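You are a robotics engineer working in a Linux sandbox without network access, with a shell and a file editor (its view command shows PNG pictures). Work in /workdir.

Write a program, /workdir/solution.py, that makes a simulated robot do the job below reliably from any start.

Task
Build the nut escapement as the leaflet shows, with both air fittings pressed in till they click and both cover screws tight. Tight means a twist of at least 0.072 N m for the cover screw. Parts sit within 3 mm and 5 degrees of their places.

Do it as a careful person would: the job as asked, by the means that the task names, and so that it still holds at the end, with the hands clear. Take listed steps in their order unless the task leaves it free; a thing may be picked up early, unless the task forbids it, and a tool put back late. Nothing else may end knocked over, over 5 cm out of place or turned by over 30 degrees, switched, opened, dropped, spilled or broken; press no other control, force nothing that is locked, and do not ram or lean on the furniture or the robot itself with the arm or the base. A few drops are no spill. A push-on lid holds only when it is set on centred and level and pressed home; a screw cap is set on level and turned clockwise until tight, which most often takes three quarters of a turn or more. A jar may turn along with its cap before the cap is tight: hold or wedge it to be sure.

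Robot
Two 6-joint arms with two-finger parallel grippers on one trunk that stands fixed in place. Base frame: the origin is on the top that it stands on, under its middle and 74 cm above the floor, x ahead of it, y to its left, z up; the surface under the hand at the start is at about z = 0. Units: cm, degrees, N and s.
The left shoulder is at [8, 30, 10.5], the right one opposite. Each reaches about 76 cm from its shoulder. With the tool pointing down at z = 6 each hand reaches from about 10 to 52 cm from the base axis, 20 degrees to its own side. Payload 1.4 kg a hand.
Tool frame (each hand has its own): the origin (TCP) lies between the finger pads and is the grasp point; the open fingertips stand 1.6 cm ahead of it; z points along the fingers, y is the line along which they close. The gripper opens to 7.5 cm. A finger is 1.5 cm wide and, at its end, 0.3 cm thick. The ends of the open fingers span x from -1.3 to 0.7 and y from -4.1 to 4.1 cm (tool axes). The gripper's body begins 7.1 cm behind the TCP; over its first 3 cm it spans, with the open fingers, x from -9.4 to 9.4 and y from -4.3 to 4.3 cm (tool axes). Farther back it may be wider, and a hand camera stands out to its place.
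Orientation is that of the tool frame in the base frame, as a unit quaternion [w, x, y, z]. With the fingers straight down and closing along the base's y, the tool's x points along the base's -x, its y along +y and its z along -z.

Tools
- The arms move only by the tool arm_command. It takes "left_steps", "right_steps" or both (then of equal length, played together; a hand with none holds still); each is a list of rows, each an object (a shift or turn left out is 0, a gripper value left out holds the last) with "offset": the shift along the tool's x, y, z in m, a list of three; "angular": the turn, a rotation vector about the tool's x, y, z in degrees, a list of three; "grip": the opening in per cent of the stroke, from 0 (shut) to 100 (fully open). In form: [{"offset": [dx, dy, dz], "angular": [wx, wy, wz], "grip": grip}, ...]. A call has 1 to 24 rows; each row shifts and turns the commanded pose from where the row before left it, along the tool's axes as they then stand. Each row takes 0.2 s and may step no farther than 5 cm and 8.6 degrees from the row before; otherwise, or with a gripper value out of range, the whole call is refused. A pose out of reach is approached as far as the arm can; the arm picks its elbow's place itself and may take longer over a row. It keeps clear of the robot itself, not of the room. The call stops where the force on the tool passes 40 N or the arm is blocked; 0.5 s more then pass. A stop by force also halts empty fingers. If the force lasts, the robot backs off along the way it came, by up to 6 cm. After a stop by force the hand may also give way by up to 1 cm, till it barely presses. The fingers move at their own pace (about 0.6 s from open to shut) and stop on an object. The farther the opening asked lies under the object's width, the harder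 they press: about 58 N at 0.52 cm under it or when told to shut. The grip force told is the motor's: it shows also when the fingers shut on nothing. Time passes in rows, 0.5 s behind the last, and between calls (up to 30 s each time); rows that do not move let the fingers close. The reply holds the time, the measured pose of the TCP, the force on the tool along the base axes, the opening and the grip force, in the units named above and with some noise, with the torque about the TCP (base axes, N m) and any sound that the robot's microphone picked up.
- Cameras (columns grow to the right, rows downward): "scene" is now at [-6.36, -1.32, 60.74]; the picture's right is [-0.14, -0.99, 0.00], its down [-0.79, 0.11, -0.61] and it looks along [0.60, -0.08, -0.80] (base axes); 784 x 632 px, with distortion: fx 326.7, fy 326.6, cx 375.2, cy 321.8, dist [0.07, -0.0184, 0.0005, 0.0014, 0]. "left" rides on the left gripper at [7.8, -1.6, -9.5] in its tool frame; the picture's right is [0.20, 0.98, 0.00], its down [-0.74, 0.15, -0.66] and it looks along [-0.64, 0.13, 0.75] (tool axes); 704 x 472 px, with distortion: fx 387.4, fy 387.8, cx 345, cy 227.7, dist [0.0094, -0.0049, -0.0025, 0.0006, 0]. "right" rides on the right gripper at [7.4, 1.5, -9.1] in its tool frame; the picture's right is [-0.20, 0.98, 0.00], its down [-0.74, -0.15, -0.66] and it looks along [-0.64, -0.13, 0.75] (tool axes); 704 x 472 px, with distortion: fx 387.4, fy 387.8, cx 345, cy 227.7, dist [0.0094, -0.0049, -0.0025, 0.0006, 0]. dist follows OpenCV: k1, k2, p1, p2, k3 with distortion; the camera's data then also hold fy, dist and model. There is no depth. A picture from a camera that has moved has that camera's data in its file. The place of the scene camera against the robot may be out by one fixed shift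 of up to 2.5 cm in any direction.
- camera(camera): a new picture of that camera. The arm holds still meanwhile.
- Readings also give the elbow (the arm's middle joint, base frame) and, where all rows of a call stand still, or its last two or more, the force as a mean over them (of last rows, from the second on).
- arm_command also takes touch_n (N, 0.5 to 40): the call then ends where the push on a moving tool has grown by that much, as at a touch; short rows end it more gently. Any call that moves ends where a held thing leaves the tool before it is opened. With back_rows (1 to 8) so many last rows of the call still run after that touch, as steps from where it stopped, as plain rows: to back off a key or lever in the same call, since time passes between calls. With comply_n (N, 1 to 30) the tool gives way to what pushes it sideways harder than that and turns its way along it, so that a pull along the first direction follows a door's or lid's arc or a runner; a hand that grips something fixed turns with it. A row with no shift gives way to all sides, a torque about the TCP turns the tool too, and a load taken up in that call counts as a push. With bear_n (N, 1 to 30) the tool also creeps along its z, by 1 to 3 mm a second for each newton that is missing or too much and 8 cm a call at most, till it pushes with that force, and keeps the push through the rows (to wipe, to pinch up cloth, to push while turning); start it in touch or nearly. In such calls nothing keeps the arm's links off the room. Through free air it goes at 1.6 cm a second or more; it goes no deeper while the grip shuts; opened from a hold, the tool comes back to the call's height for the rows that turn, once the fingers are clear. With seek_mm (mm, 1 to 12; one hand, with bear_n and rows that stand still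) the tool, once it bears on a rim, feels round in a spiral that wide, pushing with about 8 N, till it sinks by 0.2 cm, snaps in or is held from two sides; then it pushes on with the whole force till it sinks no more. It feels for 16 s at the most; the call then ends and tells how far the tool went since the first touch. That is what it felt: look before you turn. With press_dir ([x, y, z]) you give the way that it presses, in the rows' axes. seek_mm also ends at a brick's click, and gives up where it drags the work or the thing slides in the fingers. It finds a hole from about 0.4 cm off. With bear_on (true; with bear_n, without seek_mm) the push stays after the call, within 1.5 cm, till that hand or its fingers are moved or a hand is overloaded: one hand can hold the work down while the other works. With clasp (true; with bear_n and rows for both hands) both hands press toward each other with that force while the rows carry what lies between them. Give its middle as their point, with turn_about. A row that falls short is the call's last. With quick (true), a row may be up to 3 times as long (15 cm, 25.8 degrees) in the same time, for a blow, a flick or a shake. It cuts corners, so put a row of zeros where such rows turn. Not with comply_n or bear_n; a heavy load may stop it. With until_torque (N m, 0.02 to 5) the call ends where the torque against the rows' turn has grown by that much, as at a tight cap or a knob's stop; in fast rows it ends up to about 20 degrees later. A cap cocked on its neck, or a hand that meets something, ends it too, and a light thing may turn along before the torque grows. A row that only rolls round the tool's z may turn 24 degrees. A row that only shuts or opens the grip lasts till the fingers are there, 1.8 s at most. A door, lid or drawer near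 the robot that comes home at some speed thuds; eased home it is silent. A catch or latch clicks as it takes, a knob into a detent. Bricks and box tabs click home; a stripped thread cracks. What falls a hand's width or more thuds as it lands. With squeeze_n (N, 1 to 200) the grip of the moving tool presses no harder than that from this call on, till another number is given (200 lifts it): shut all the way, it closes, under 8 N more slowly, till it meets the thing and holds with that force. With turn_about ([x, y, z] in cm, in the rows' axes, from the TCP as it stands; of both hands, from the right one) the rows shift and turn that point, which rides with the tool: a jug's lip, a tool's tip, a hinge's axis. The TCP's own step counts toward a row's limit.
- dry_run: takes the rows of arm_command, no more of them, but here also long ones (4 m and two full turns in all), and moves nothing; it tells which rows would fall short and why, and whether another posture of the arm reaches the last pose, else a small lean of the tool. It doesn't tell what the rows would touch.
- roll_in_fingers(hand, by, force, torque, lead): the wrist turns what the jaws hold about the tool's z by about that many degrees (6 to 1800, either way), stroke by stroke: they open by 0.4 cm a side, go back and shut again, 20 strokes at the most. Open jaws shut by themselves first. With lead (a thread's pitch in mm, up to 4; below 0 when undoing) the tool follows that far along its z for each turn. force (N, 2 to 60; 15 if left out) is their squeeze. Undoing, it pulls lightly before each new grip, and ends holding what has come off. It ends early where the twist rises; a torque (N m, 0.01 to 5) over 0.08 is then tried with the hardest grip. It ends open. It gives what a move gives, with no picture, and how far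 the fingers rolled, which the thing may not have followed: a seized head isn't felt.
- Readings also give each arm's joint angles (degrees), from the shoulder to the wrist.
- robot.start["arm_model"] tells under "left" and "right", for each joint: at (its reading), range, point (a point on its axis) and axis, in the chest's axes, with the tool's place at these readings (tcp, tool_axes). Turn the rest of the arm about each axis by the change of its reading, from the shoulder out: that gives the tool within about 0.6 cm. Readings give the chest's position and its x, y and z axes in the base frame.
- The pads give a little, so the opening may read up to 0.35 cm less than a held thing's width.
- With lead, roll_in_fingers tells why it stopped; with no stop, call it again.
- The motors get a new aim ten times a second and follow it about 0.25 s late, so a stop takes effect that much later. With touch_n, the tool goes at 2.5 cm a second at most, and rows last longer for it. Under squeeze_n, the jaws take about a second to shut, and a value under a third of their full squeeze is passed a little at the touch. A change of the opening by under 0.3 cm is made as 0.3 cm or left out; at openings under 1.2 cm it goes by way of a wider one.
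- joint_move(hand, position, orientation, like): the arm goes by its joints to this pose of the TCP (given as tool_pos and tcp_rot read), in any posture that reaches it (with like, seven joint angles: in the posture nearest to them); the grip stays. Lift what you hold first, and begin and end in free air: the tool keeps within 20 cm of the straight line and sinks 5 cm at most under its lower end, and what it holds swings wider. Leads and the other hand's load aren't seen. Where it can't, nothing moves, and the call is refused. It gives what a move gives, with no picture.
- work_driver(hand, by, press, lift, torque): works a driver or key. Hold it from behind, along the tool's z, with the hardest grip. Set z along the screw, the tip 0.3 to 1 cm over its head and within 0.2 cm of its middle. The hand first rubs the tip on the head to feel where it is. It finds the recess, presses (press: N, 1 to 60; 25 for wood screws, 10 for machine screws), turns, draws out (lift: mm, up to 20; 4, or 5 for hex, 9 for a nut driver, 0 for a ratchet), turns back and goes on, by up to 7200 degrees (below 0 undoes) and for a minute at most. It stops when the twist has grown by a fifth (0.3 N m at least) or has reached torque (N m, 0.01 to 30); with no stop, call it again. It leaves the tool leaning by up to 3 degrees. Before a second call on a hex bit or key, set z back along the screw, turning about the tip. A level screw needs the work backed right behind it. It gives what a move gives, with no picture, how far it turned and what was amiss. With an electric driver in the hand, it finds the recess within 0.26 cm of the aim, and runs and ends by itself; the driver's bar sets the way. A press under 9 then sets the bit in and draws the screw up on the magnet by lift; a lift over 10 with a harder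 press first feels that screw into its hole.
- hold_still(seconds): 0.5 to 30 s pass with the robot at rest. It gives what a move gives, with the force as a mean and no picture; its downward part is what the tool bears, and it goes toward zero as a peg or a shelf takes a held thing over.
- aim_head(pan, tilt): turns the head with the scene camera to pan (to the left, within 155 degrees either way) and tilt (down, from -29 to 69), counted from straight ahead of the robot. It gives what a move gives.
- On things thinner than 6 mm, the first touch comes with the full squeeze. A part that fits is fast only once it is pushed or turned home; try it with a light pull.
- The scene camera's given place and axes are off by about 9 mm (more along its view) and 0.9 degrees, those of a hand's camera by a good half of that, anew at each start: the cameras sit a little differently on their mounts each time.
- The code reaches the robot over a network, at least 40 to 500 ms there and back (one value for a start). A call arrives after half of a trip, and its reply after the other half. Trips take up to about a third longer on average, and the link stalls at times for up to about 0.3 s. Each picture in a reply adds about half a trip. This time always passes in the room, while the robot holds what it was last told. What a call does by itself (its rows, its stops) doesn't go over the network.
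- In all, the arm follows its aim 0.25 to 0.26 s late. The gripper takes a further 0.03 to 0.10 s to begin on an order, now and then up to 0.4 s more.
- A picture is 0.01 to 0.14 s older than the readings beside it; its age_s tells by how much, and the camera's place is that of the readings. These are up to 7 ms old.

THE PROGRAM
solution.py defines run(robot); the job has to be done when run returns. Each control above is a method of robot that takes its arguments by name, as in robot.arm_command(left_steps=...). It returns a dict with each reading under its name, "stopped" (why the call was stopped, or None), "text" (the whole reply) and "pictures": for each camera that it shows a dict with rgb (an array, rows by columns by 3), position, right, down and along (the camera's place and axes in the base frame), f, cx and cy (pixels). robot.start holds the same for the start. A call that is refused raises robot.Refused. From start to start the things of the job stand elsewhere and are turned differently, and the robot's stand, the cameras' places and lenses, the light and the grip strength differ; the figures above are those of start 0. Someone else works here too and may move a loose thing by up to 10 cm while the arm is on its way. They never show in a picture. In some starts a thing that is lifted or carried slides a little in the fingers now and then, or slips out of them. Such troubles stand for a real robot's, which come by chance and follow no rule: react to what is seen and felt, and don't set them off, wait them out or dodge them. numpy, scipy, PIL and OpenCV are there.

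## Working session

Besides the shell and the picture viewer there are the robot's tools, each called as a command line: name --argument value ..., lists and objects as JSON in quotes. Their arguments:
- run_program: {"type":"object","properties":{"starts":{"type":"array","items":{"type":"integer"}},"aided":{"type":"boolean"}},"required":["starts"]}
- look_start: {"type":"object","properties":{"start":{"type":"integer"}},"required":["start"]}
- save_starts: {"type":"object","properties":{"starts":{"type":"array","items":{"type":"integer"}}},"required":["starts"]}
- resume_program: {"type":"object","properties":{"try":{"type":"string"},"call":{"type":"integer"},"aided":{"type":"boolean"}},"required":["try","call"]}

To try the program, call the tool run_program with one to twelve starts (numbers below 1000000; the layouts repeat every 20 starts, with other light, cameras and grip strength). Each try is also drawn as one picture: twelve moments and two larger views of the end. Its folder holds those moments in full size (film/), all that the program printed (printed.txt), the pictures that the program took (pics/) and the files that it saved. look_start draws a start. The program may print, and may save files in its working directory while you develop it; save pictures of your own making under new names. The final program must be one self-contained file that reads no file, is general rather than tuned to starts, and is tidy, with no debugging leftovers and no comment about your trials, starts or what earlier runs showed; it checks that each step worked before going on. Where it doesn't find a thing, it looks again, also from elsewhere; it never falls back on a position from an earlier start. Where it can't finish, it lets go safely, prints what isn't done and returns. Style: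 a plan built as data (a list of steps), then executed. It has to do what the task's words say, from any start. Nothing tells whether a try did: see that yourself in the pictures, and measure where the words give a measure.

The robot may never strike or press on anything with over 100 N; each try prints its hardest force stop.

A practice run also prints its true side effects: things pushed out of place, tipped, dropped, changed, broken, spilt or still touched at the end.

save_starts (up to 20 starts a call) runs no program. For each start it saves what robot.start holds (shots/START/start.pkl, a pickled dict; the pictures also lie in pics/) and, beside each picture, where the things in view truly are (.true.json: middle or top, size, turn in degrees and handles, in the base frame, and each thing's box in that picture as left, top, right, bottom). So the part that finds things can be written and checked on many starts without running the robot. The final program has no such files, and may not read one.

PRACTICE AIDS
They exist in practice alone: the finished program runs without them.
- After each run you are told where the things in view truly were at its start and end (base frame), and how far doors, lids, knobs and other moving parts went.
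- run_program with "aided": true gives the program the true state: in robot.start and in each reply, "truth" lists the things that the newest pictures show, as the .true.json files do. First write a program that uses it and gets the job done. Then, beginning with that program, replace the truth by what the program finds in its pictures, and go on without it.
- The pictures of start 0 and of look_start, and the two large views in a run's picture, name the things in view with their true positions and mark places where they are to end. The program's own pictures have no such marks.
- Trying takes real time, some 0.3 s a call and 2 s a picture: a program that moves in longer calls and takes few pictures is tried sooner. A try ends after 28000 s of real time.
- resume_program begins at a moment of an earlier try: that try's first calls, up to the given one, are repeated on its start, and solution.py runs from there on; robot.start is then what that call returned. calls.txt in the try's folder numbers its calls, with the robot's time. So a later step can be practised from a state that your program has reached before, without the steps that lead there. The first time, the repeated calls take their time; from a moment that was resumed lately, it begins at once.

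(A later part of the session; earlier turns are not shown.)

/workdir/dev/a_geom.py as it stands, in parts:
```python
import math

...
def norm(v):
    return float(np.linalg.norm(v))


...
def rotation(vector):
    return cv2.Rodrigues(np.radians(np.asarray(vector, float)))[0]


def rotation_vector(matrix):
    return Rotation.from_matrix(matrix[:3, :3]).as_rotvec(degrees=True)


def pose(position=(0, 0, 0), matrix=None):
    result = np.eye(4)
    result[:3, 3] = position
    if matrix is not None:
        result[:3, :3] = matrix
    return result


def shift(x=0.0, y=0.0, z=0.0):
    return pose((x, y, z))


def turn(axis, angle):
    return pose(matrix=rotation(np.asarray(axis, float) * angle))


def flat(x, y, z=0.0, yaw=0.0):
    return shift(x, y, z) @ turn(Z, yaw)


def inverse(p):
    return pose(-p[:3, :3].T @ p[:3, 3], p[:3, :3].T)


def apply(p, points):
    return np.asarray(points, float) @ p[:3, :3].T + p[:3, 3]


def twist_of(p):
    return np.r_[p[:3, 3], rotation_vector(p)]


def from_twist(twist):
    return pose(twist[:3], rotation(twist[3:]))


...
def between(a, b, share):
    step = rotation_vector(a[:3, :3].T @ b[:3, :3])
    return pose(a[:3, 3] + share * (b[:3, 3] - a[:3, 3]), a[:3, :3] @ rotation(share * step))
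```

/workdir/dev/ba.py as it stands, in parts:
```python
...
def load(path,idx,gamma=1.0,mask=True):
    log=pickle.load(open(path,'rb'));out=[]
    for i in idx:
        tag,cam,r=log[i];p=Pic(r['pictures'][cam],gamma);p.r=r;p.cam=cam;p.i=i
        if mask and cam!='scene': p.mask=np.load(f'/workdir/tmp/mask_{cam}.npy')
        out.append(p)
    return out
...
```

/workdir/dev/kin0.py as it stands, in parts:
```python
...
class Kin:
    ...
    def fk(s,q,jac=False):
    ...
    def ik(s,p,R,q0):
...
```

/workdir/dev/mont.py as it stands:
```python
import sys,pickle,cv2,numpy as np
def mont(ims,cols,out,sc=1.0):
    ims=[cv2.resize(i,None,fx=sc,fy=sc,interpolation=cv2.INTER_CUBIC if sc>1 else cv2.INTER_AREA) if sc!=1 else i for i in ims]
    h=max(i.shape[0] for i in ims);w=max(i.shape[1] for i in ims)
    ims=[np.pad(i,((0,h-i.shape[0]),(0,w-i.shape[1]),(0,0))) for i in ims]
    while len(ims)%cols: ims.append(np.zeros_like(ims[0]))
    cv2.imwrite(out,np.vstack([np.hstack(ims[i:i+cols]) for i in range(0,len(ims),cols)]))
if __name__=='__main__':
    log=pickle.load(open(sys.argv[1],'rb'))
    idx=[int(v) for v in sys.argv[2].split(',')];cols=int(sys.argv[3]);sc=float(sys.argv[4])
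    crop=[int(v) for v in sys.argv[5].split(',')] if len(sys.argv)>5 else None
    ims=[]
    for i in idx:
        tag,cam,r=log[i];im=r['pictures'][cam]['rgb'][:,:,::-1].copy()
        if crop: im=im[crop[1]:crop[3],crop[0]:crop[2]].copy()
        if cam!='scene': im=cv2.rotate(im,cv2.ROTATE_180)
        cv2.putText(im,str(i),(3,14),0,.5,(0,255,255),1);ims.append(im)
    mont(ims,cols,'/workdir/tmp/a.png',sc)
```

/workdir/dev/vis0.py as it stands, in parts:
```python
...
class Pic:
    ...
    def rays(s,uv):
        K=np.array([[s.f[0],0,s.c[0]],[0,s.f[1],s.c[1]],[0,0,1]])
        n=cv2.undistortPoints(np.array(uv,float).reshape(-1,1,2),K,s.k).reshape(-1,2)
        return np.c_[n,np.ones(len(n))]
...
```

View /workdir/tmp/a.png

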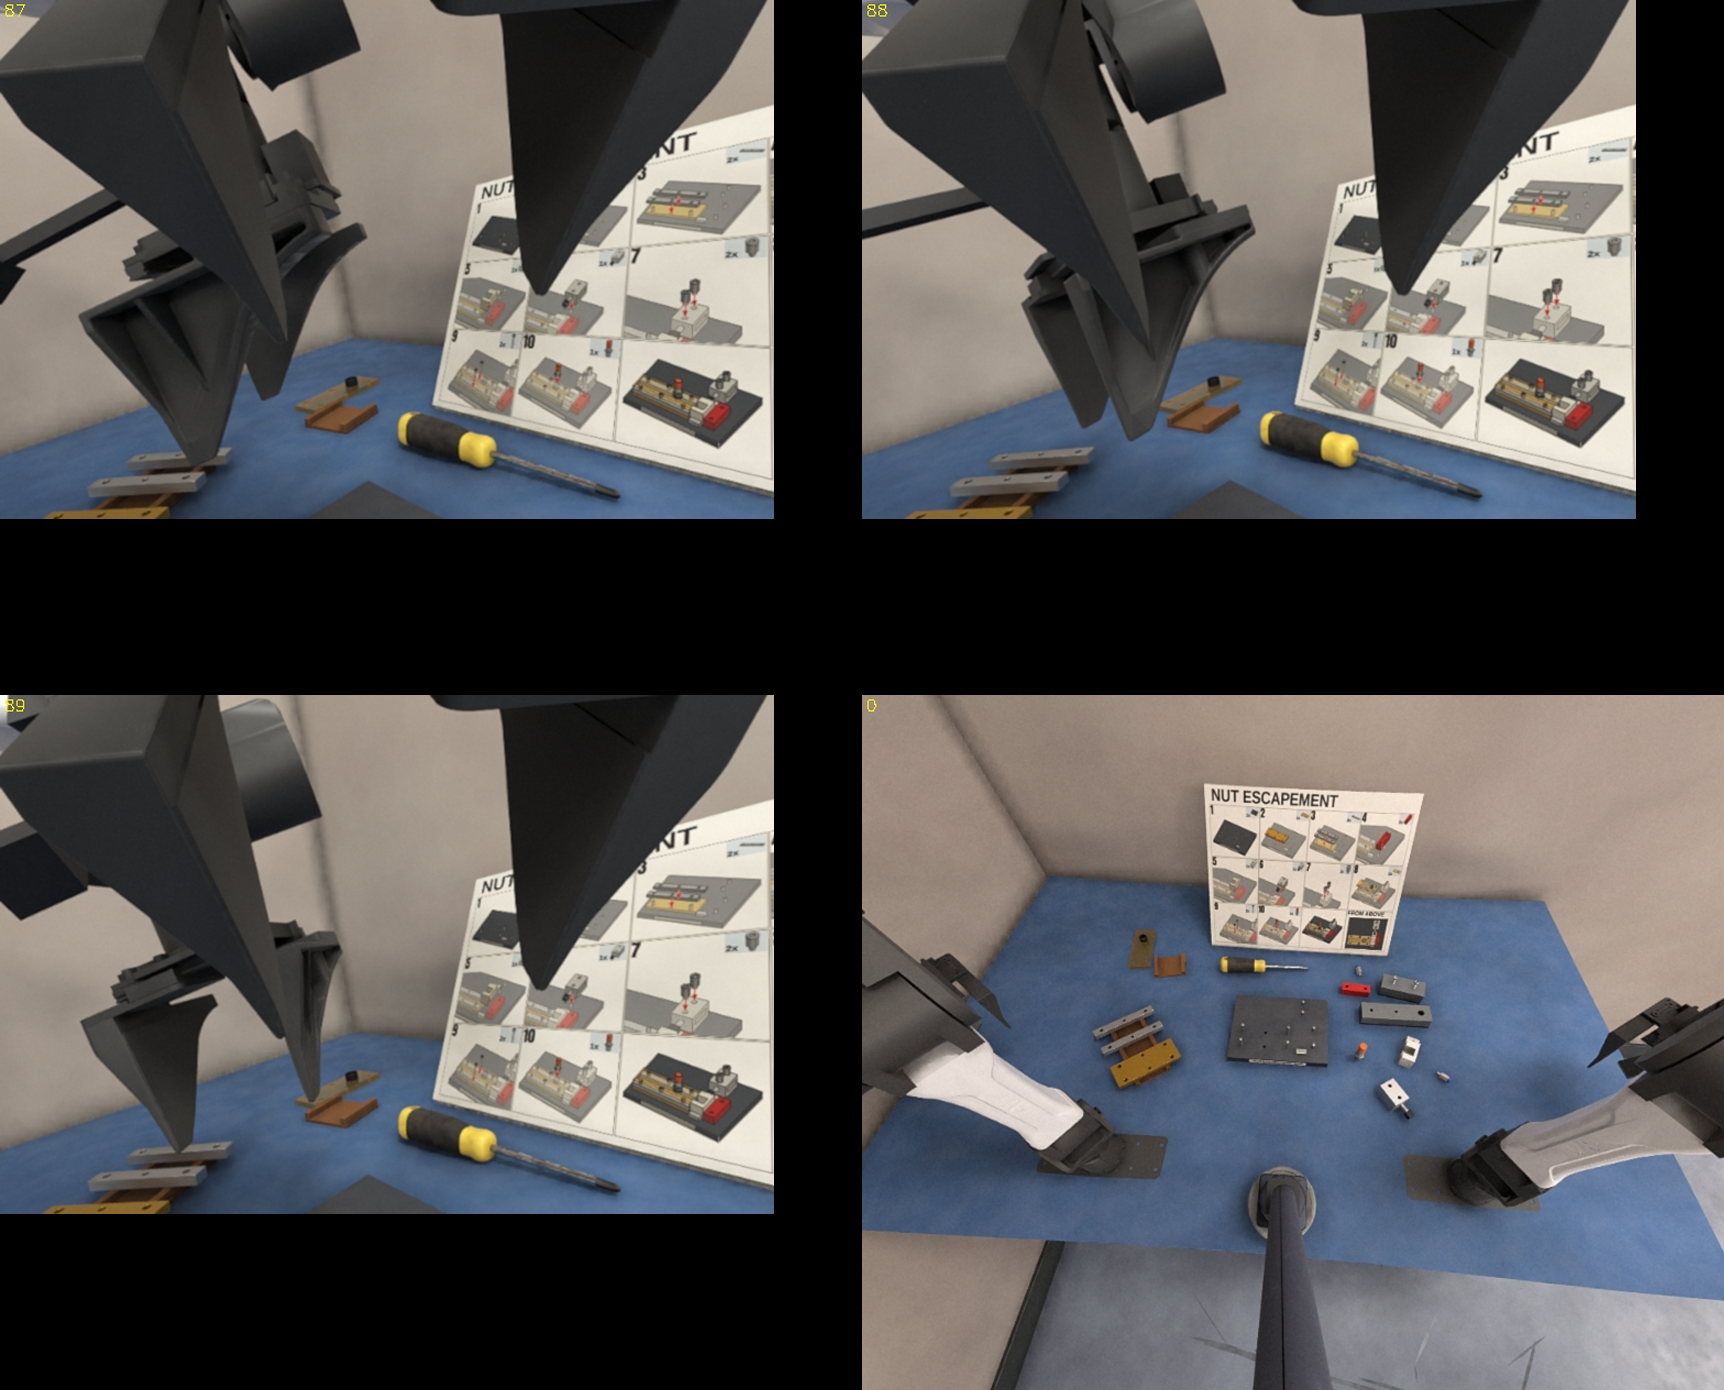

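```bash
cd /workdir/dev; cat > t8.py <<'E'
from a_geom import *
import pickle, kin0
np.set_printoptions(suppress=True,linewidth=220,precision=3)
data=pickle.load(open('../tmp/kin.pkl','rb'))
for (s,arm),D in data.items():
    st=pickle.load(open(f'../shots/{s}/start.pkl','rb'));k=kin0.Kin(st,arm);A=[];B=[];Q=[]
    for o in D:
        qc,_=k.ik(o['cmd'][:3,3],o['cmd'][:3,:3],o['q']);qr,_=k.ik(o['rd'][:3,3],o['rd'][:3,:3],o['q'])
        J=k.fk(qr,True)[2];J[:3]/=100
        A.append(qc-qr);B.append(-J.T@np.r_[o['F'],o['M']])
    A=np.array(A);B=np.array(B)
    f=[np.polyfit(A[:,j],B[:,j],1) for j in range(6)]
    print(s,arm,'kp',np.array([x[0] for x in f]),'b',np.array([x[1] for x in f]),'res deg',np.array([np.std(B[:,j]-np.polyval(f[j],A[:,j]))/f[j][0] for j in range(6)]))
st=pickle.load(open('../shots/3/start.pkl','rb'))
for arm in('left','right'):
    m=st['arm_model'][arm]
    for k_,v in m.items(): print(arm,k_,v)
print(st['chest position'],st['chest axes'],[k for k in st])
E
python3 t8.py
```

```text
3 right kp [ 0.416 -0.527  1.68  -1.341 -0.036  0.103] b [-0.036 -0.17  -0.002 -0.189  0.007 -0.019] res deg [ 0.477 -0.655  0.199 -0.483 -2.491  1.053]
3 left kp [ 0.653 -0.278  1.445 -0.588 -0.01   0.098] b [-0.     0.054 -0.266 -0.2   -0.041  0.015] res deg [  0.316  -1.695   0.372  -1.294 -14.408   1.395]
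15 right kp [ 0.511 -0.497  1.732 -0.982  0.008  0.09 ] b [-0.014 -0.196  0.083 -0.099  0.017 -0.014] res deg [ 0.434 -0.668  0.268 -0.687 13.147  1.214]
15 left kp [ 0.597 -0.206  1.496 -0.752  0.014  0.112] b [-0.002  0.07   0.038 -0.096 -0.031  0.026] res deg [ 0.372 -2.442  0.286 -0.93   8.179  1.081]
17 right kp [ 0.415 -0.452  1.649 -1.032 -0.001  0.084] b [-0.028 -0.272 -0.124 -0.39   0.014 -0.011] res deg [  0.485  -0.829   0.272  -0.605 -68.522   1.354]
17 left kp [ 0.66  -0.243  1.542 -0.65   0.005  0.081] b [ 0.018  0.036 -0.198 -0.16  -0.05   0.02 ] res deg [ 0.236 -1.878  0.293 -1.1   23.54   1.56 ]
left at [0.66, 24.67, 0.0, 76.22, 79.14, 89.39, 0.88]
left range [[-148.0, 173.0], [-88.0, 118.0], [0.0, 0.0], [2.0, 175.0], [-88.0, 88.0], [2.0, 178.0], [-118.0, 118.0]]
left point [[6.0, 30.0, -4.09], [8.0, 29.97, 0.0], [8.0, 29.97, 0.0], [19.02, 29.85, 23.99], [44.21, 29.56, 25.26], [48.15, 29.51, 17.86], [44.2, 29.52, 14.33]]
left axis [[0.0, 0.0, -1.0], [0.0116, 0.9999, 0.0], [0.0, 0.0, 0.0], [0.0116, 0.9999, 0.0], [0.0116, 0.9999, 0.0], [0.9999, -0.0116, -0.0004], [0.0005, 0.0106, 0.9999]]
left slides [False, False, False, False, False, False, False]
left tcp [39.8, 29.36, 1.23]
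left tool_axes [[-1.0, -0.0039, 0.0005], [-0.0039, 0.9999, -0.0106], [-0.0005, -0.0106, -0.9999]]
right at [0.55, 25.37, 0.0, 73.6, 81.76, 89.43, 0.86]
right range [[-148.0, 173.0], [-88.0, 118.0], [0.0, 0.0], [2.0, 175.0], [-88.0, 88.0], [2.0, 178.0], [-118.0, 118.0]]
right point [[6.0, -30.0, -4.09], [8.0, -29.98, 0.0], [8.0, -29.98, 0.0], [19.31, -29.87, 23.86], [44.45, -29.63, 25.96], [48.3, -29.6, 18.51], [44.31, -29.6, 15.03]]
right axis [[0.0, 0.0, 1.0], [-0.0095, 1.0, 0.0], [0.0, 0.0, 0.0], [-0.0095, 1.0, 0.0], [-0.0095, 1.0, 0.0], [-0.9999, -0.0095, 0.0128], [-0.0129, 0.0099, -0.9999]]
right slides [False, False, False, False, False, False, False]
right tcp [39.74, -29.45, 1.99]
right tool_axes [[-0.9999, 0.0054, 0.013], [0.0055, 0.9999, 0.0098], [-0.0129, 0.0099, -0.9999]]
[0.0, -0.01, 10.5] [[1.0, 0.0, 0.0], [0.0, 1.0, 0.0], [0.0, 0.0, 1.0]] ['stopped', 'text', 'time', 'left_tool_pos', 'left_tcp_rot', 'left_wrist_force', 'left_moment', 'left_opening', 'left_gripper_force', 'left_joint angles', 'left_elbow', 'right_tool_pos', 'right_tcp_rot', 'right_wrist_force', 'right_moment', 'right_opening', 'right_gripper_force', 'right_joint angles', 'right_elbow', 'chest position', 'chest axes', 'head pan, tilt', 'pictures', 'arm_model']
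```

```bash
cd /workdir/dev; cat > truth.py <<'E'
import json,glob,pickle,numpy as np
def things(s):
    out={}
    for cam in('scene','left','right'):
        for t in json.load(open(f'/workdir/shots/{s}/pics/000_{cam}.true.json'))['things']: out[t['name'],tuple(t['centre'])]=t
    return list(out.values())
E
python3 - <<'E'
from truth import *
from a_geom import *
import collections
def foot(t):
    sx,sy,sz=t['size']
    if t['tilt']>60: sx=sy=2.2
    return apply(flat(*t['centre'][:2],0,t['yaw']),[[a*sx/2,b*sy/2,0] for a,b in((1,1),(-1,1),(-1,-1),(1,-1))])[:,:2].astype(np.float32)
def gap(a,b):
    return min(min(-cv2.pointPolygonTest(a,tuple(map(float,p)),True) for p in b),min(-cv2.pointPolygonTest(b,tuple(map(float,p)),True) for p in a))
for s in range(20):
    T=things(s);c=collections.Counter(t['name'] for t in T)
    g=[]
    for i,a in enumerate(T):
        for b in T[:i]:
            n={a['name'],b['name']}
            if n<={'brass wear plate','track rail','plate rest'} or n<={'cover screw','screw holder'} or n=={'amber cover','cover rest'}: continue
            g.append((round(gap(foot(a),foot(b)),1),a['name'].split()[-1],b['name'].split()[-1]))
    f=lambda n:[(t['centre'],t['yaw'],t['tilt']) for t in T if n in t['name']]
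    print(s,len(T),f('base')[0][0][1],'cov',f('amber')[0],'crest',f('cover rest')[0][0][:2],f('cover rest')[0][1],sorted(g)[:3])
print(c)
E
ls ../runs/005_start3; grep -i -E "leaf|driver" -r ../runs/005_start3/*.txt ../shots/*/pics/*.true.json | head -3 | cut -c1-300
```

```text
0 16 -7.8 cov ([42.0, 30.3, 0.9], -54.0, 0) crest [38.3, 21.3] -100.0 [(2.8, 'base', 'sensor'), (3.4, 'base', 'fitting'), (3.5, 'holder', 'stand')]
1 16 -7.8 cov ([47.7, 25.3, 0.9], -147.0, 0) crest [46.5, 15.5] -90.0 [(2.1, 'base', 'rail'), (2.1, 'fitting', 'cylinder'), (2.7, 'cylinder', 'guide')]
calls.txt
film
film.png
log.pkl
pics
printed.txt
solution.py
../shots/11/pics/000_left.true.json:{"time_s": 0.0, "things": [{"name": "track rail", "centre": [25.2, 36.2, 1.7], "size": [12.0, 1.5, 1.0], "yaw": -125.0, "tilt": 0, "foot_top_z": [1.2, 2.2]}, {"name": "track rail", "centre": [29.0, 33.5, 1.7], "size": [12.0, 1.5, 1.0], "yaw": -125.0, "tilt": 0, "f
../shots/11/pics/000_right.true.json:{"time_s": 0.0, "things": [{"name": "track rail", "centre": [25.2, 36.2, 1.7], "size": [12.0, 1.5, 1.0], "yaw": -125.0, "tilt": 0, "foot_top_z": [1.2, 2.2]}, {"name": "track rail", "centre": [29.0, 33.5, 1.7], "size": [12.0, 1.5, 1.0], "yaw": -125.0, "tilt": 0, "
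../shots/11/pics/000_scene.true.json:{"time_s": 0.0, "things": [{"name": "track rail", "centre": [25.2, 36.2, 1.7], "size": [12.0, 1.5, 1.0], "yaw": -125.0, "tilt": 0, "foot_top_z": [1.2, 2.2], "box": [238, 228, 274, 275]}, {"name": "track rail", "centre": [29.0, 33.5, 1.7], "size": [12.0, 1.5, 1.0]Traceback (most recent call last):
  File "<stdin>", line 19, in <module>
IndexError: list index out of range
```

```bash
cd /workdir/dev; python3 - <<'E'
from truth import *
from a_geom import *
import collections
def foot(t):
    sx,sy,sz=t['size']
    if t['tilt']>60 and 'fitt' in t['name']: sx=sy=2.2
    return apply(flat(*t['centre'][:2],0,t['yaw']),[[a*sx/2,b*sy/2,0] for a,b in((1,1),(-1,1),(-1,-1),(1,-1))])[:,:2].astype(np.float32)
def gap(a,b):
    return min(min(-cv2.pointPolygonTest(a,tuple(map(float,p)),True) for p in b),min(-cv2.pointPolygonTest(b,tuple(map(float,p)),True) for p in a))
for s in range(20):
    T=things(s);c=collections.Counter(t['name'] for t in T)
    g=[]
    for i,a in enumerate(T):
        for b in T[:i]:
            n={a['name'],b['name']}
            if n<={'brass wear plate','track rail','plate rest'} or n<={'cover screw','screw holder'} or n=={'amber cover','cover rest'}: continue
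            g.append((round(gap(foot(a),foot(b)),1),a['name'].split()[-1],b['name'].split()[-1]))
    f=lambda n:[(*t['centre'],t['yaw'],t['tilt']) for t in T if n in t['name']]
    print(s,[x[1] for x in f('base')],'cov',*f('amber'),'crest',*[x[:2]+x[3:4] for x in f('cover rest')],sorted(g)[:2])
    for t in T:
        if 'driver' in t['name'] or 'leaf' in t['name']: print('    ',t)
E
python3 - <<'E'
import pickle,cv2,numpy as np
from mont import mont
ims=[]
for s in range(20):
    st=pickle.load(open(f'/workdir/shots/{s}/start.pkl','rb'));im=st['pictures']['scene']['rgb'][130:470,150:570,::-1].copy();cv2.putText(im,str(s),(3,14),0,.5,(0,255,255),1);ims.append(im)
mont(ims,5,'/workdir/tmp/a.png',0.95)
E
```

```text
0 [-7.8] cov (42.0, 30.3, 0.9, -54.0, 0) crest (38.3, 21.3, -100.0) [(2.8, 'base', 'sensor'), (3.4, 'base', 'fitting')]
1 [-7.8] cov (47.7, 25.3, 0.9, -147.0, 0) crest (46.5, 15.5, -90.0) [(2.1, 'base', 'rail'), (2.1, 'fitting', 'cylinder')]
2 [] cov (44.0, 14.9, 1.8, -92.0, 8) crest (46.4, 20.1, -97.0) [(2.5, 'fitting', 'guide'), (4.2, 'holder', 'stand')]
3 [] cov (53.4, 36.1, 0.9, 6.0, 0) crest (48.8, 28.6, -77.0) [(2.1, 'holder', 'guide'), (2.2, 'stand', 'holder')]
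4 [12.2] cov (51.3, 41.4, 0.9, -172.0, 0) crest (44.5, 34.6, -96.0) [(-0.3, 'stand', 'fitting'), (1.8, 'fitting', 'cylinder')]
     {'name': 'bench screwdriver', 'centre': [47.2, 17.8, 1.5], 'size': [20.4, 3.4, 3.1], 'yaw': -86.0, 'tilt': 0, 'foot_top_z': [0.0, 3.1], 'handles': [[46.8, 23.4, 1.5]]}
5 [] cov (50.1, 24.4, 0.9, 18.0, 0) crest (46.5, 15.5, -90.0) [(1.8, 'holder', 'fitting'), (2.6, 'sensor', 'cylinder')]
     {'name': 'bench screwdriver', 'centre': [45.5, -10.6, 1.5], 'size': [20.4, 3.4, 3.1], 'yaw': -90.0, 'tilt': 0, 'foot_top_z': [0.0, 3.1], 'handles': [[45.5, -4.9, 1.5]], 'box': [488, 97, 715, 149]}
6 [] cov (43.4, 23.3, 2.1, 98.0, 0) crest (43.1, 25.6, -117.0) [(1.9, 'fitting', 'cylinder'), (2.0, 'holder', 'stand')]
7 [] cov (46.6, 25.8, 1.8, -86.0, 23) crest (42.8, 21.5, -90.0) [(2.5, 'holder', 'fitting'), (3.2, 'sensor', 'guide')]
8 [] cov (53.8, 37.3, 0.9, 88.0, 0) crest (48.1, 29.2, -126.0) [(3.6, 'stand', 'fitting'), (3.8, 'holder', 'stand')]
9 [] cov (44.2, 41.3, 0.9, -106.0, 0) crest (44.8, 31.2, -101.0) [(1.8, 'rest', 'rail'), (2.2, 'holder', 'stand')]
10 [] cov (47.1, 31.4, 2.1, -75.0, 0) crest (48.1, 30.1, -60.0) [(2.0, 'stand', 'holder'), (3.0, 'stand', 'sensor')]
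11 [] cov (45.5, 42.2, 1.8, 179.0, 24) crest (43.4, 37.8, -86.0) [(2.3, 'guide', 'shuttle'), (2.5, 'stand', 'holder')]
     {'name': 'bench screwdriver', 'centre': [43.5, 19.1, 1.5], 'size': [20.4, 3.4, 3.1], 'yaw': -75.0, 'tilt': 0, 'foot_top_z': [0.0, 3.1], 'handles': [[42.0, 24.5, 1.5]]}
12 [-7.8] cov (39.3, 18.6, 1.7, 65.0, 8) crest (33.8, 13.4, -100.0) [(0.5, 'stand', 'fitting'), (3.2, 'base', 'rail')]
13 [22.2] cov (48.4, 49.9, 1.7, -47.0, 20) crest (44.1, 46.3, -111.0) [(1.1, 'base', 'fitting'), (2.8, 'base', 'screwdriver')]
     {'name': 'bench screwdriver', 'centre': [45.2, 19.7, 1.5], 'size': [20.4, 3.4, 3.1], 'yaw': -89.0, 'tilt': 0, 'foot_top_z': [0.0, 3.1], 'handles': [[45.1, 25.3, 1.5]]}
     {'name': 'leaflet', 'centre': [63.5, 16.9, 13.3], 'size': [42.0, 19.3, 26.5], 'yaw': -94.0, 'tilt': 0, 'foot_top_z': [0.0, 26.5], 'box': [647, 242, 714, 359]}
14 [] cov (45.7, 53.5, 1.8, -118.0, 8) crest (43.4, 48.0, -99.0) [(2.1, 'stand', 'fitting'), (2.8, 'fitting', 'sensor')]
15 [] cov (42.0, 25.1, 2.1, 86.0, 0) crest (40.4, 22.8, -113.0) [(3.1, 'rest', 'rail'), (4.3, 'holder', 'sensor')]
16 [] cov (37.4, 33.0, 1.5, -57.0, 15) crest (36.8, 23.4, -62.0) [(2.9, 'stand', 'sensor'), (3.0, 'sensor', 'guide')]
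17 [] cov (50.1, 35.8, 1.6, -124.0, 7) crest (45.6, 28.9, -97.0) [(2.5, 'holder', 'guide'), (2.6, 'fitting', 'cylinder')]
18 [22.2] cov (33.4, 48.6, 2.1, 73.0, 11) crest (34.6, 51.9, -107.0) [(2.4, 'cover', 'rail'), (2.5, 'base', 'sensor')]
     {'name': 'bench screwdriver', 'centre': [46.3, 23.6, 1.5], 'size': [20.4, 3.4, 3.1], 'yaw': -86.0, 'tilt': 0, 'foot_top_z': [0.0, 3.1], 'handles': [[45.9, 29.2, 1.5]]}
     {'name': 'leaflet', 'centre': [64.0, 21.4, 13.3], 'size': [42.0, 19.3, 26.5], 'yaw': -98.0, 'tilt': 0, 'foot_top_z': [0.0, 26.5], 'box': [685, 291, 714, 324]}
19 [] cov (38.1, 26.8, 0.9, -103.0, 0) crest (43.2, 18.8, -56.0) [(2.3, 'guide', 'shuttle'), (2.4, 'stand', 'guide')]
```

View /workdir/tmp/a.png

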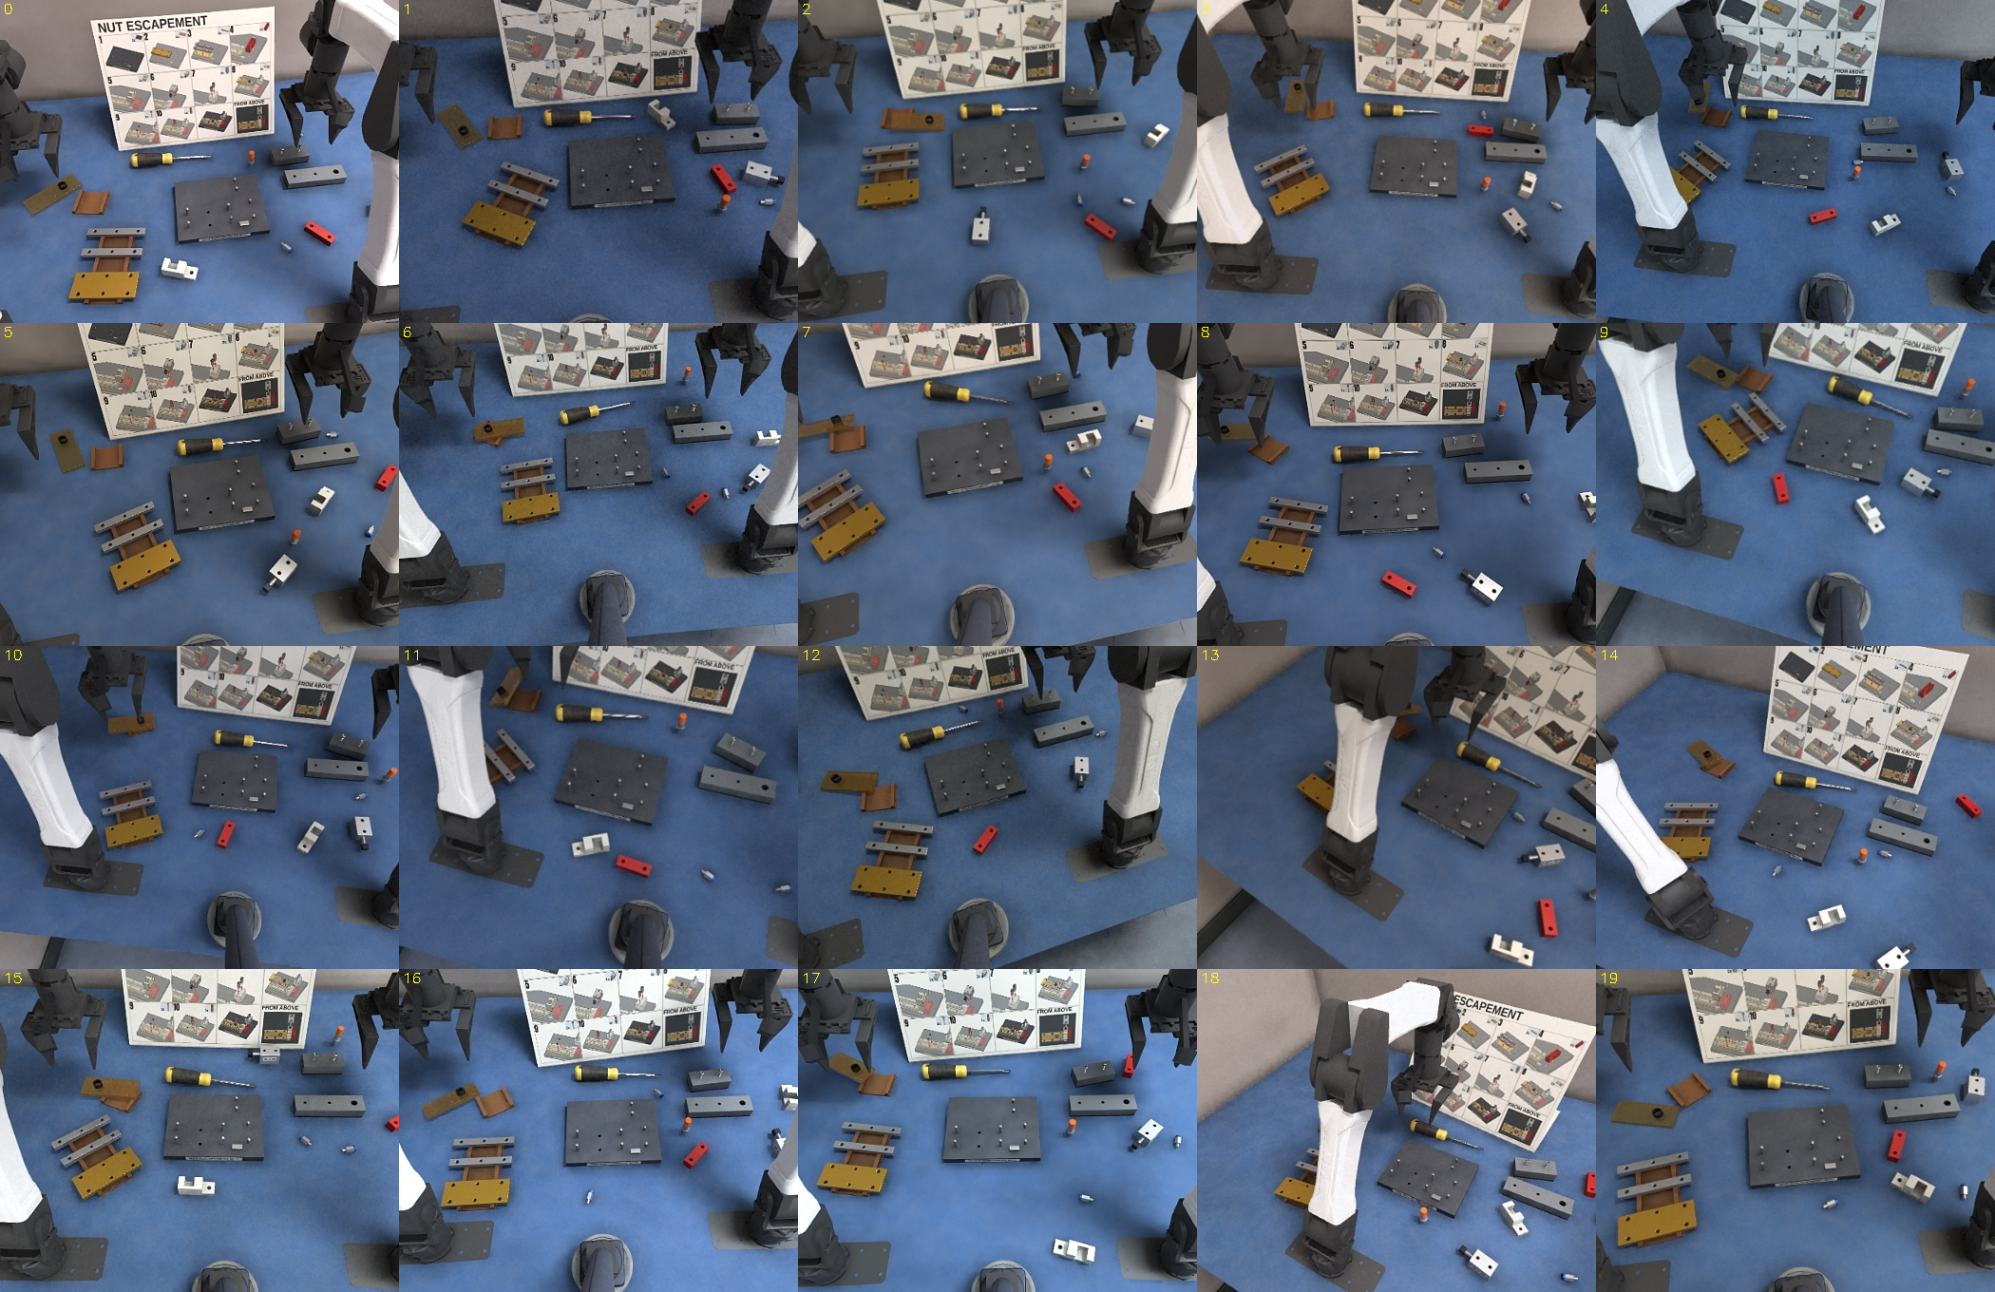

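```bash
cd /workdir/dev; cat > d_arm.py <<'E'
from a_geom import *


# ---------------------------------------------------------------------------
# The arms: joint angles are azimuth, shoulder, elbow, pitch, side and roll
# ---------------------------------------------------------------------------

SHOULDER_REACH, UPPER_ARM, FOREARM, WRIST_LINK, FOREARM_BEND = 2.0, 26.4, 25.22, 7.4, 13.78
WRIST_TO_TCP = np.array([4.4, 0.0, 16.63])
JOINT_LOW = np.array([-125.0, -45.0, 28.0, -86.0, -80.0, -116.0])
JOINT_HIGH = np.array([125.0, 110.0, 150.0, 86.5, 80.0, 116.0])
STROKE = 7.5
AZIMUTH_PLAY = 0.2
FRICTION_LAG = np.array([0.35, 0.85, 0.9, 0.65, 0.5, 0.55])
ROW_SHIFT, ROW_TURN, ROWS_PER_CALL = 4.5, 8.0, 24


def link_frames(shoulder, q):
    """The frame of each joint and, last, that of the TCP."""
    steps = (shift(*shoulder) @ turn(Z, q[0]),
             shift(SHOULDER_REACH) @ turn(Y, q[1]),
             shift(z=UPPER_ARM) @ turn(Y, q[2] - FOREARM_BEND),
             shift(z=FOREARM) @ turn(Y, q[3] + FOREARM_BEND),
             shift(z=WRIST_LINK) @ turn(X, q[4]),
             turn(Z, q[5]),
             shift(*WRIST_TO_TCP))
    return list(itertools.accumulate(steps, np.matmul))


def tool_pose(shoulder, q):
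    return link_frames(shoulder, q)[-1]


def joint_angles(shoulder, tool):
    """The joint angles for one tool pose or an array of them; out of reach, the elbow comes out straight."""
    axes = tool[..., :3, :3]
    wrist = tool[..., :3, 3] - axes @ WRIST_TO_TCP - shoulder
    azimuth = np.arctan2(wrist[..., 1], wrist[..., 0])
    cos, sin = np.cos(azimuth)[..., None], np.sin(azimuth)[..., None]
    outward = cos * axes[..., 0, :] + sin * axes[..., 1, :]
    across = cos * axes[..., 1, :] - sin * axes[..., 0, :]
    pitch = np.arctan2(outward[..., 2], axes[..., 2, 2]) % (2 * np.pi)
    reach = np.hypot(wrist[..., 0], wrist[..., 1]) - SHOULDER_REACH - WRIST_LINK * np.sin(pitch)
    height = wrist[..., 2] - WRIST_LINK * np.cos(pitch)
    bend = np.arccos(np.clip((reach ** 2 + height ** 2 - UPPER_ARM ** 2 - FOREARM ** 2)
                             / (2 * UPPER_ARM * FOREARM), -1.0, 1.0))
    lean = np.arctan2(reach, height) - np.arctan2(FOREARM * np.sin(bend), UPPER_ARM + FOREARM * np.cos(bend))
    elbow = bend + math.radians(FOREARM_BEND)
    return np.degrees(np.stack([azimuth, lean, elbow, pitch - lean - elbow,
                                -np.arcsin(np.clip(across[..., 2], -1.0, 1.0)),
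                                np.arctan2(across[..., 0], across[..., 1])], axis=-1))


def joint_margin(q):
    return np.minimum(q - JOINT_LOW, JOINT_HIGH - q).min(axis=-1)


def joint_effects(shoulder, q, point):
    """What a degree at each joint does to a point on the tool (cm) and to its orientation (degrees)."""
    frames = link_frames(shoulder, q)
    axes = np.array([frame[:3, column] for frame, column in zip(frames, (2, 1, 1, 1, 0, 2))])
    levers = point - np.array([frame[:3, 3] for frame in frames[:6]])
    return np.vstack([np.radians(np.cross(axes, levers)).T, axes.T])


class Arm:
    """One arm. 'joints' is where the motors are and 'aim' where they are told to be."""

    def __init__(self, robot, side, errors):
        self.robot, self.side, self.errors = robot, side, errors
        points = np.array(robot.start["arm_model"][side]["point"]) + robot.start["chest position"]
        self.shoulder = np.array([points[0, 0], points[0, 1], points[1, 2]])
        self.outward = 1.0 if side == "left" else -1.0
        self.joints, self.play = None, 0.0
        self.read(robot.start)
        self.aim, self.aim_known = self.joints.copy(), False
        self.lag = {1: FRICTION_LAG.copy(), -1: -FRICTION_LAG}
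        self.camera = inverse(self.reading) @ stated_pose(robot.start["pictures"][side])
        self.held, self.heard = None, ""

    def read(self, reply):
        w, x, y, z = reply[self.side + "_tcp_rot"]
        self.reading = pose(reply[self.side + "_tool_pos"], Rotation.from_quat([x, y, z, w]).as_matrix())
        joints = joint_angles(self.shoulder, self.reading)
        if self.joints is not None:
            self.play = float(np.clip(self.play + self.joints[0] - joints[0], -AZIMUTH_PLAY, AZIMUTH_PLAY))
            self.errors.drift(self.side, joints - self.joints)
        self.joints, self.reply = joints, reply
        self.opening = reply[self.side + "_opening"]
        self.force = np.array(reply[self.side + "_wrist_force"])

    def links(self):
        return self.joints + self.play * np.eye(6)[0]

    def true_pose(self, links=None, errors=None):
        offsets, mount, hand = (self.errors.values if errors is None else errors)[ERRORS[self.side]].reshape(3, 6)
        q = (self.links() if links is None else links) + offsets
        return shift(*self.shoulder) @ from_twist(mount) @ tool_pose(np.zeros(3), q) @ from_twist(hand)

    def links_for(self, tool):
        offsets, mount, hand = self.errors.values[ERRORS[self.side]].reshape(3, 6)
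        plain = inverse(shift(*self.shoulder) @ from_twist(mount)) @ tool @ inverse(from_twist(hand))
        return joint_angles(np.zeros(3), plain) - offsets

    def call(self, control, **arguments):
        reply = getattr(self.robot, control)(**arguments)
        self.read(reply)
        self.heard += reply["text"]
        if reply["stopped"] or control != "arm_command":
            self.aim, self.aim_known = self.joints.copy(), False
        return reply

    def jump(self, aim):
        """Sets the aim outright; rows only count on from the last one."""
        aim = np.clip(aim, JOINT_LOW, JOINT_HIGH)
        goal = tool_pose(self.shoulder, aim)
        x, y, z, w = Rotation.from_matrix(goal[:3, :3]).as_quat()
        reply = self.call("joint_move", hand=self.side, position=goal[:3, 3].tolist(), orientation=[w, x, y, z])
        if not reply["stopped"]:
            self.aim, self.aim_known = aim, True

    def send(self, aims, opening=None, **options):
        """Plays the aims, a row each or more where a step is too long. False if the robot stopped short."""
        rows, last = [], tool_pose(self.shoulder, self.aim)
        aims = np.clip(aims, JOINT_LOW - 1.0, JOINT_HIGH + 1.0)
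        for aim in aims:
            goal = tool_pose(self.shoulder, aim)
            whole = twist_of(inverse(last) @ goal)
            count = max(1, math.ceil(norm(whole[:3]) / (ROW_SHIFT + 0.4)), math.ceil(norm(whole[3:]) / (ROW_TURN + 0.5)))
            for index in range(count):
                following = between(last, goal, 1.0 / (count - index))
                step = np.round(twist_of(inverse(last) @ following), 7)
                rows.append({"offset": (step[:3] / 100).tolist(), "angular": step[3:].tolist()})
                last = following
        if opening is not None:
            rows[0]["grip"] = float(np.clip(100 * opening / STROKE, 0, 100))
        self.aim = aims[-1]
        for first in range(0, len(rows), ROWS_PER_CALL):
            steps = {self.side + "_steps": rows[first:first + ROWS_PER_CALL]}
            if self.call("arm_command", **steps, **options)["stopped"]:
                return False
        return True

    def grip(self, opening, **options):
        return self.send([self.aim] * 2, opening, **options)

    def follow(self, path, opening=None, rest=1):
        """Takes the links along a path, each motor aimed ahead by what friction and play take up."""
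        aims, links, lead, play = [], self.links(), self.aim - self.joints, self.play
        start, way = self.joints, np.zeros(6)
        for following in path:
            moving = np.abs(following - links) > 0.015
            way = np.where(moving, np.sign(following - links), way)
            lead = np.where(moving, np.where(way > 0, self.lag[1], self.lag[-1]), lead)
            play = -AZIMUTH_PLAY * way[0] if moving[0] else play
            links = np.where(moving, following, links)
            aims.append(links + lead - play * np.eye(6)[0])
        return self.send(aims + aims[-1:] * rest, opening), way * (np.abs(self.joints - start) > 0.12)

    def learn_lag(self, way):
        lag = self.aim - self.joints
        for sign in (1, -1):
            fresh = (way == sign) & (np.abs(sign * lag - FRICTION_LAG) < 0.8 * FRICTION_LAG)
            self.lag[sign] = np.where(fresh, 0.3 * self.lag[sign] + 0.7 * lag, self.lag[sign])

    def travel(self, corners, opening=None):
        """Goes through free air from one set of link angles to the next."""
        path, last = [], self.links()
        for corner in corners:
            frames = [tool_pose(self.shoulder, last + (corner - last) * share) for share in np.linspace(0, 1, 5)]
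            steps = np.array([twist_of(inverse(a) @ b) for a, b in zip(frames, frames[1:])])
            count = math.ceil(4 * max(np.linalg.norm(steps[:, :3], axis=1).max() / ROW_SHIFT,
                                      np.linalg.norm(steps[:, 3:], axis=1).max() / ROW_TURN, 0.01))
            path += list(np.linspace(last, corner, count + 1)[1:])
            last = corner
        if not self.aim_known:
            self.jump(self.joints)
        done, way = self.follow(path, opening)
        if done and np.abs(self.links() - last).max() > 2.0:
            self.jump(last)
        elif done:
            self.learn_lag(way)
        return done

    def glide(self, goal, step=1.5, opening=None):
        """Takes the tool straight to a pose."""
        start = self.true_pose()
        whole = twist_of(inverse(start) @ goal)
        count = max(1, math.ceil(norm(whole[:3]) / step), math.ceil(norm(whole[3:]) / (3 * step)))
        path = [self.links_for(between(start, goal, (index + 1) / count)) for index in range(count)]
        return self.follow(path, opening)[0]

    def miss(self, goal, point):
        """How far a point on the tool, and the tool's orientation, are from where the goal has them."""
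        here = self.true_pose()
        return np.r_[apply(goal, point) - apply(here, point), rotation_vector(goal @ inverse(here))]

    def trim(self, goal, point, tolerance, tries=5):
        """Brings the tool to a pose within the tolerances, moving as few joints as will do."""
        for _ in range(tries):
            miss = self.miss(goal, point) / tolerance
            if np.abs(miss).max() < 1.0:
                return True
            effects = joint_effects(self.shoulder, self.links(), apply(self.reading, point)) / tolerance[:, None]
            options = []
            for chosen in itertools.product((0.0, 1.0), repeat=6):
                used = effects * chosen
                step = np.linalg.solve(used.T @ used + 0.05 * np.eye(6), used.T @ miss)
                unsure = (used ** 2).sum(axis=0) @ np.array([0.1, 0.07, 0.07, 0.05, 0.05, 0.05]) ** 2
                options.append((((miss - used @ step) ** 2).sum() + 0.5 * unsure + 0.02 * sum(chosen), tuple(step)))
            step = np.array(min(options[1:])[1])
            before = self.joints
            done, way = self.follow([self.links() + step], rest=2)
            if not done:
                return False
            self.learn_lag(way)
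            stuck = np.sign(step) * (np.abs(step) > 0.03) * (way == 0) * (np.abs(self.joints - before) < 0.4 * np.abs(step))
            for sign in (1, -1):
                self.lag[sign] = np.clip(self.lag[sign] + 0.08 * sign * (stuck == sign), -2 * FRICTION_LAG, 2 * FRICTION_LAG)
        return np.abs(self.miss(goal, point) / tolerance).max() < 1.0


def stated_pose(picture):
    axes = np.array([picture["right"], picture["down"], picture["along"]]).T
    return pose(picture["position"], Rotation.from_matrix(axes).as_matrix())


# ---------------------------------------------------------------------------
# What the readings and the cameras' data get wrong, learnt from the pictures
# ---------------------------------------------------------------------------

ERRORS = {"left": slice(0, 18), "right": slice(18, 36), "scene": slice(36, 42), "base": slice(42, 45)}
ARM_SPREAD = [1.2, 0.7, 0.7, 2.0, 2.0, 2.0] + [0.4, 0.5, 0.15, 0.6, 0.5, 0.4] + [0.06, 0.06, 0.15, 0.4, 0.3, 0.4]


class Errors:
    """A Kalman filter over each arm's joint, mount and hand offsets, the scene camera and the base's place."""

    def __init__(self):
        self.values = np.zeros(45)
        self.spread = np.diag(np.square(ARM_SPREAD * 2 + [1.8] * 3 + [0.9] * 3 + [4.0, 4.0, 5.0]))

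    def loosen(self, name, amounts):
        index = ERRORS[name].start + np.arange(len(amounts))
        self.spread[index, index] += np.square(amounts)

    def drift(self, side, motion):
        self.loosen(side, 0.012 + 0.012 * np.sqrt(np.abs(motion)))

    def slopes(self, predict):
        """How a predicted pose depends on each error."""
        back = inverse(predict(self.values))
        return np.array([twist_of(back @ predict(self.values + 0.01 * step)) / 0.01 for step in np.eye(45)]).T

    def update(self, slopes, prior, change, posterior):
        gain = self.spread @ slopes.T @ np.linalg.inv(prior)
        self.values = self.values + gain @ change
        self.spread = self.spread - gain @ (prior - posterior) @ gain.T
E
sed -i 's/^import math$/import itertools\nimport math/' a_geom.py
cat > build.py <<'E'
import sys,re
mods=sys.argv[1:];out=[]
for m in mods:
    t=open(f'/workdir/dev/{m}.py').read()
    t=re.sub(r'^from [a-z]_\w+ import \*\n+','',t,flags=re.M)
    out.append(t.strip('\n'))
open('/workdir/solution.py','w').write('\n\n\n'.join(out)+'\n')
E
cat > p4.py <<'E'
import pickle
np.set_printoptions(suppress=True,linewidth=200,precision=2)
def run(robot):
    err=Errors();arms={s:Arm(robot,s,err) for s in('left','right')};log=[];rng=np.random.default_rng(int(robot.start['left_tool_pos'][2]*100))
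    truth={}
    def snap(cam,tag):
        r=robot.camera(camera=cam)
        for t in r.get('truth',[]): truth[t['name'],round(t['centre'][0]),round(t['centre'][1])]=t
        log.append(dict(tag=tag,cam=cam,pic=r['pictures'][cam],joints={s:(a.joints.copy(),a.play,a.opening) for s,a in arms.items()}))
    for t in robot.start['truth']: truth[t['name'],round(t['centre'][0]),round(t['centre'][1])]=t
    for s,a in arms.items():
        a.travel([np.array([0,5,95,60,0,0.])]);snap(s,'fing')
        a.travel([np.array([a.outward*20,0,100,60,0,0.])],opening=3.5);snap(s,'fing')
        a.travel([np.array([a.outward*60,-20,118,60,0,0.])],opening=0);snap(s,'fing')
        a.grip(7.5)
    snap('scene','scene')
    B=[t for t in truth.values() if 'base' in t['name']];B=np.array(B[0]['centre'] if B else [32.8,2.2,2])
    def view(a,P,d,roll,tag):
        az=math.degrees(math.atan2(P[1]-a.shoulder[1],P[0]-6))
        for tilt in (0,10,20,30,40,50):
            R=turn(Z,az)@turn(Y,180-tilt)@turn(Z,roll)
            T=pose(P-apply(R@a.camera,np.array([0,-.12,1])*d),R[:3,:3]);T[2,3]=max(T[2,3],8)
            q=a.links_for(T)
            if joint_margin(q)>3 and q[2]<135 and T[0,3]<47 and (T@a.camera)[2,3]>11:
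                up=lambda q:q-np.array([0,max(0,14-a.true_pose(q)[2,3])*1.4,0,0,0,0])
                a.travel([up(a.links()),up(q),q]);snap(a.side,tag);return T
    for s,a in arms.items():
        if math.hypot(*(B-a.shoulder)[:2])<52:
            for roll in(-80,80,0): T=view(a,B,22,roll,'base')
            if T is not None:
                tol=np.array([.03,.03,.1,1.2,1.2,.3])
                for k in range(6):
                    G=a.true_pose();G=pose(G[:3,3]+rng.normal(size=3)*(.15 if k%2 else .5),rotation(rng.normal(size=3)*.5)@G[:3,:3])
                    out=[]
                    for i in range(6):
                        ok=a.trim(G,np.zeros(3),tol,1);out.append(np.abs(a.miss(G,np.zeros(3))/tol).max())
                        if ok: break
                    m=a.miss(G,np.zeros(3));a.call('arm_command',**{s+'_steps':[{}]*10});print(s,'trim',np.array(out),'creep',(a.miss(G,np.zeros(3))-m)[:3])
                print(a.lag)
        for t in list(truth.values()):
            P=np.array(t['centre'])
            if any(k in t['name'] for k in('plate','amber','shuttle','guide','sensor','air','holder')) and 'rest' not in t['name'] and (P[1]>0)==(s=='left'):
                view(a,P,rng.uniform(17,26),rng.uniform(-90,90),t['name'])
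        a.travel([a.links()-[0,10,0,0,0,0],np.array([a.outward*60,-20,118,60,0,0.])])
    pickle.dump(dict(log=log,truth=list(truth.values()),start=robot.start),open('log.pkl','wb'))
    print('n',len(log),len(truth),'t',arms['right'].reply['time'])
E
python3 build.py a_geom d_arm p4; python3 - <<'E'
from d_arm import *
import pickle
np.set_printoptions(suppress=True,linewidth=200,precision=2)
for s in(3,5):
    st=pickle.load(open(f'../shots/{s}/start.pkl','rb'))
    class R: start=st
    for side in('left','right'):
        a=Arm(R,side,Errors());print(a.joints,st[side+'_joint angles'],twist_of(inverse(a.reading)@a.true_pose()))
print(tool_pose(a.shoulder,[-60,-20,118,60,0,0])[:3,3],tool_pose(a.shoulder,[0,5,95,60,0,0])[:3,3])
# wall
import vis0
for s,pts in((0,[(118,225),(60,330),(250,233),(590,205),(660,300),(700,370)]),):
    st=pickle.load(open(f'../shots/{s}/start.pkl','rb'));p=vis0.Pic(st['pictures']['scene'])
    d=p.rays(pts)@p.pose[:3,:3].T;print(p.pose[:3,3]-d*p.pose[2,3]/d[:,2:])
E
```

```text
[-0.67 24.65 76.27 79.07  0.57 -0.9 ] [0.7, 24.7, 0.0, 76.2, 79.1, 89.4, 0.9] [ 0.  0. -0.  0.  0.  0.]
[ 0.58 25.33 73.69 81.66 -0.58  0.92] [0.5, 25.4, 0.0, 73.6, 81.8, 89.4, 0.9] [-0.  0. -0. -0. -0.  0.]
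[-0.51 24.67 76.23 79.33  0.69 -0.74] [0.5, 24.7, 0.0, 76.1, 79.4, 89.3, 0.7] [-0.  0. -0.  0. -0.  0.]
[ 0.53 25.11 73.86 81.49 -0.58  0.76] [0.5, 25.2, 0.0, 73.7, 81.6, 89.4, 0.7] [ 0.  0. -0. -0. -0. -0.]
[ 17.5  -49.9   13.92] [ 39.56 -29.99  14.38]
[[ 84.31  61.13   0.  ]
 [ 46.66  61.4    0.  ]
 [ 76.4   23.93   0.  ]
 [ 75.09 -79.02   0.  ]
 [ 36.68 -74.91   0.  ]
 [ 18.5  -70.5    0.  ]]
```

```bash
cd /workdir/dev; sed -i 's/a.outward\*60/a.outward*52/g' p4.py; python3 build.py a_geom d_arm p4
```

```text
(no output)
```

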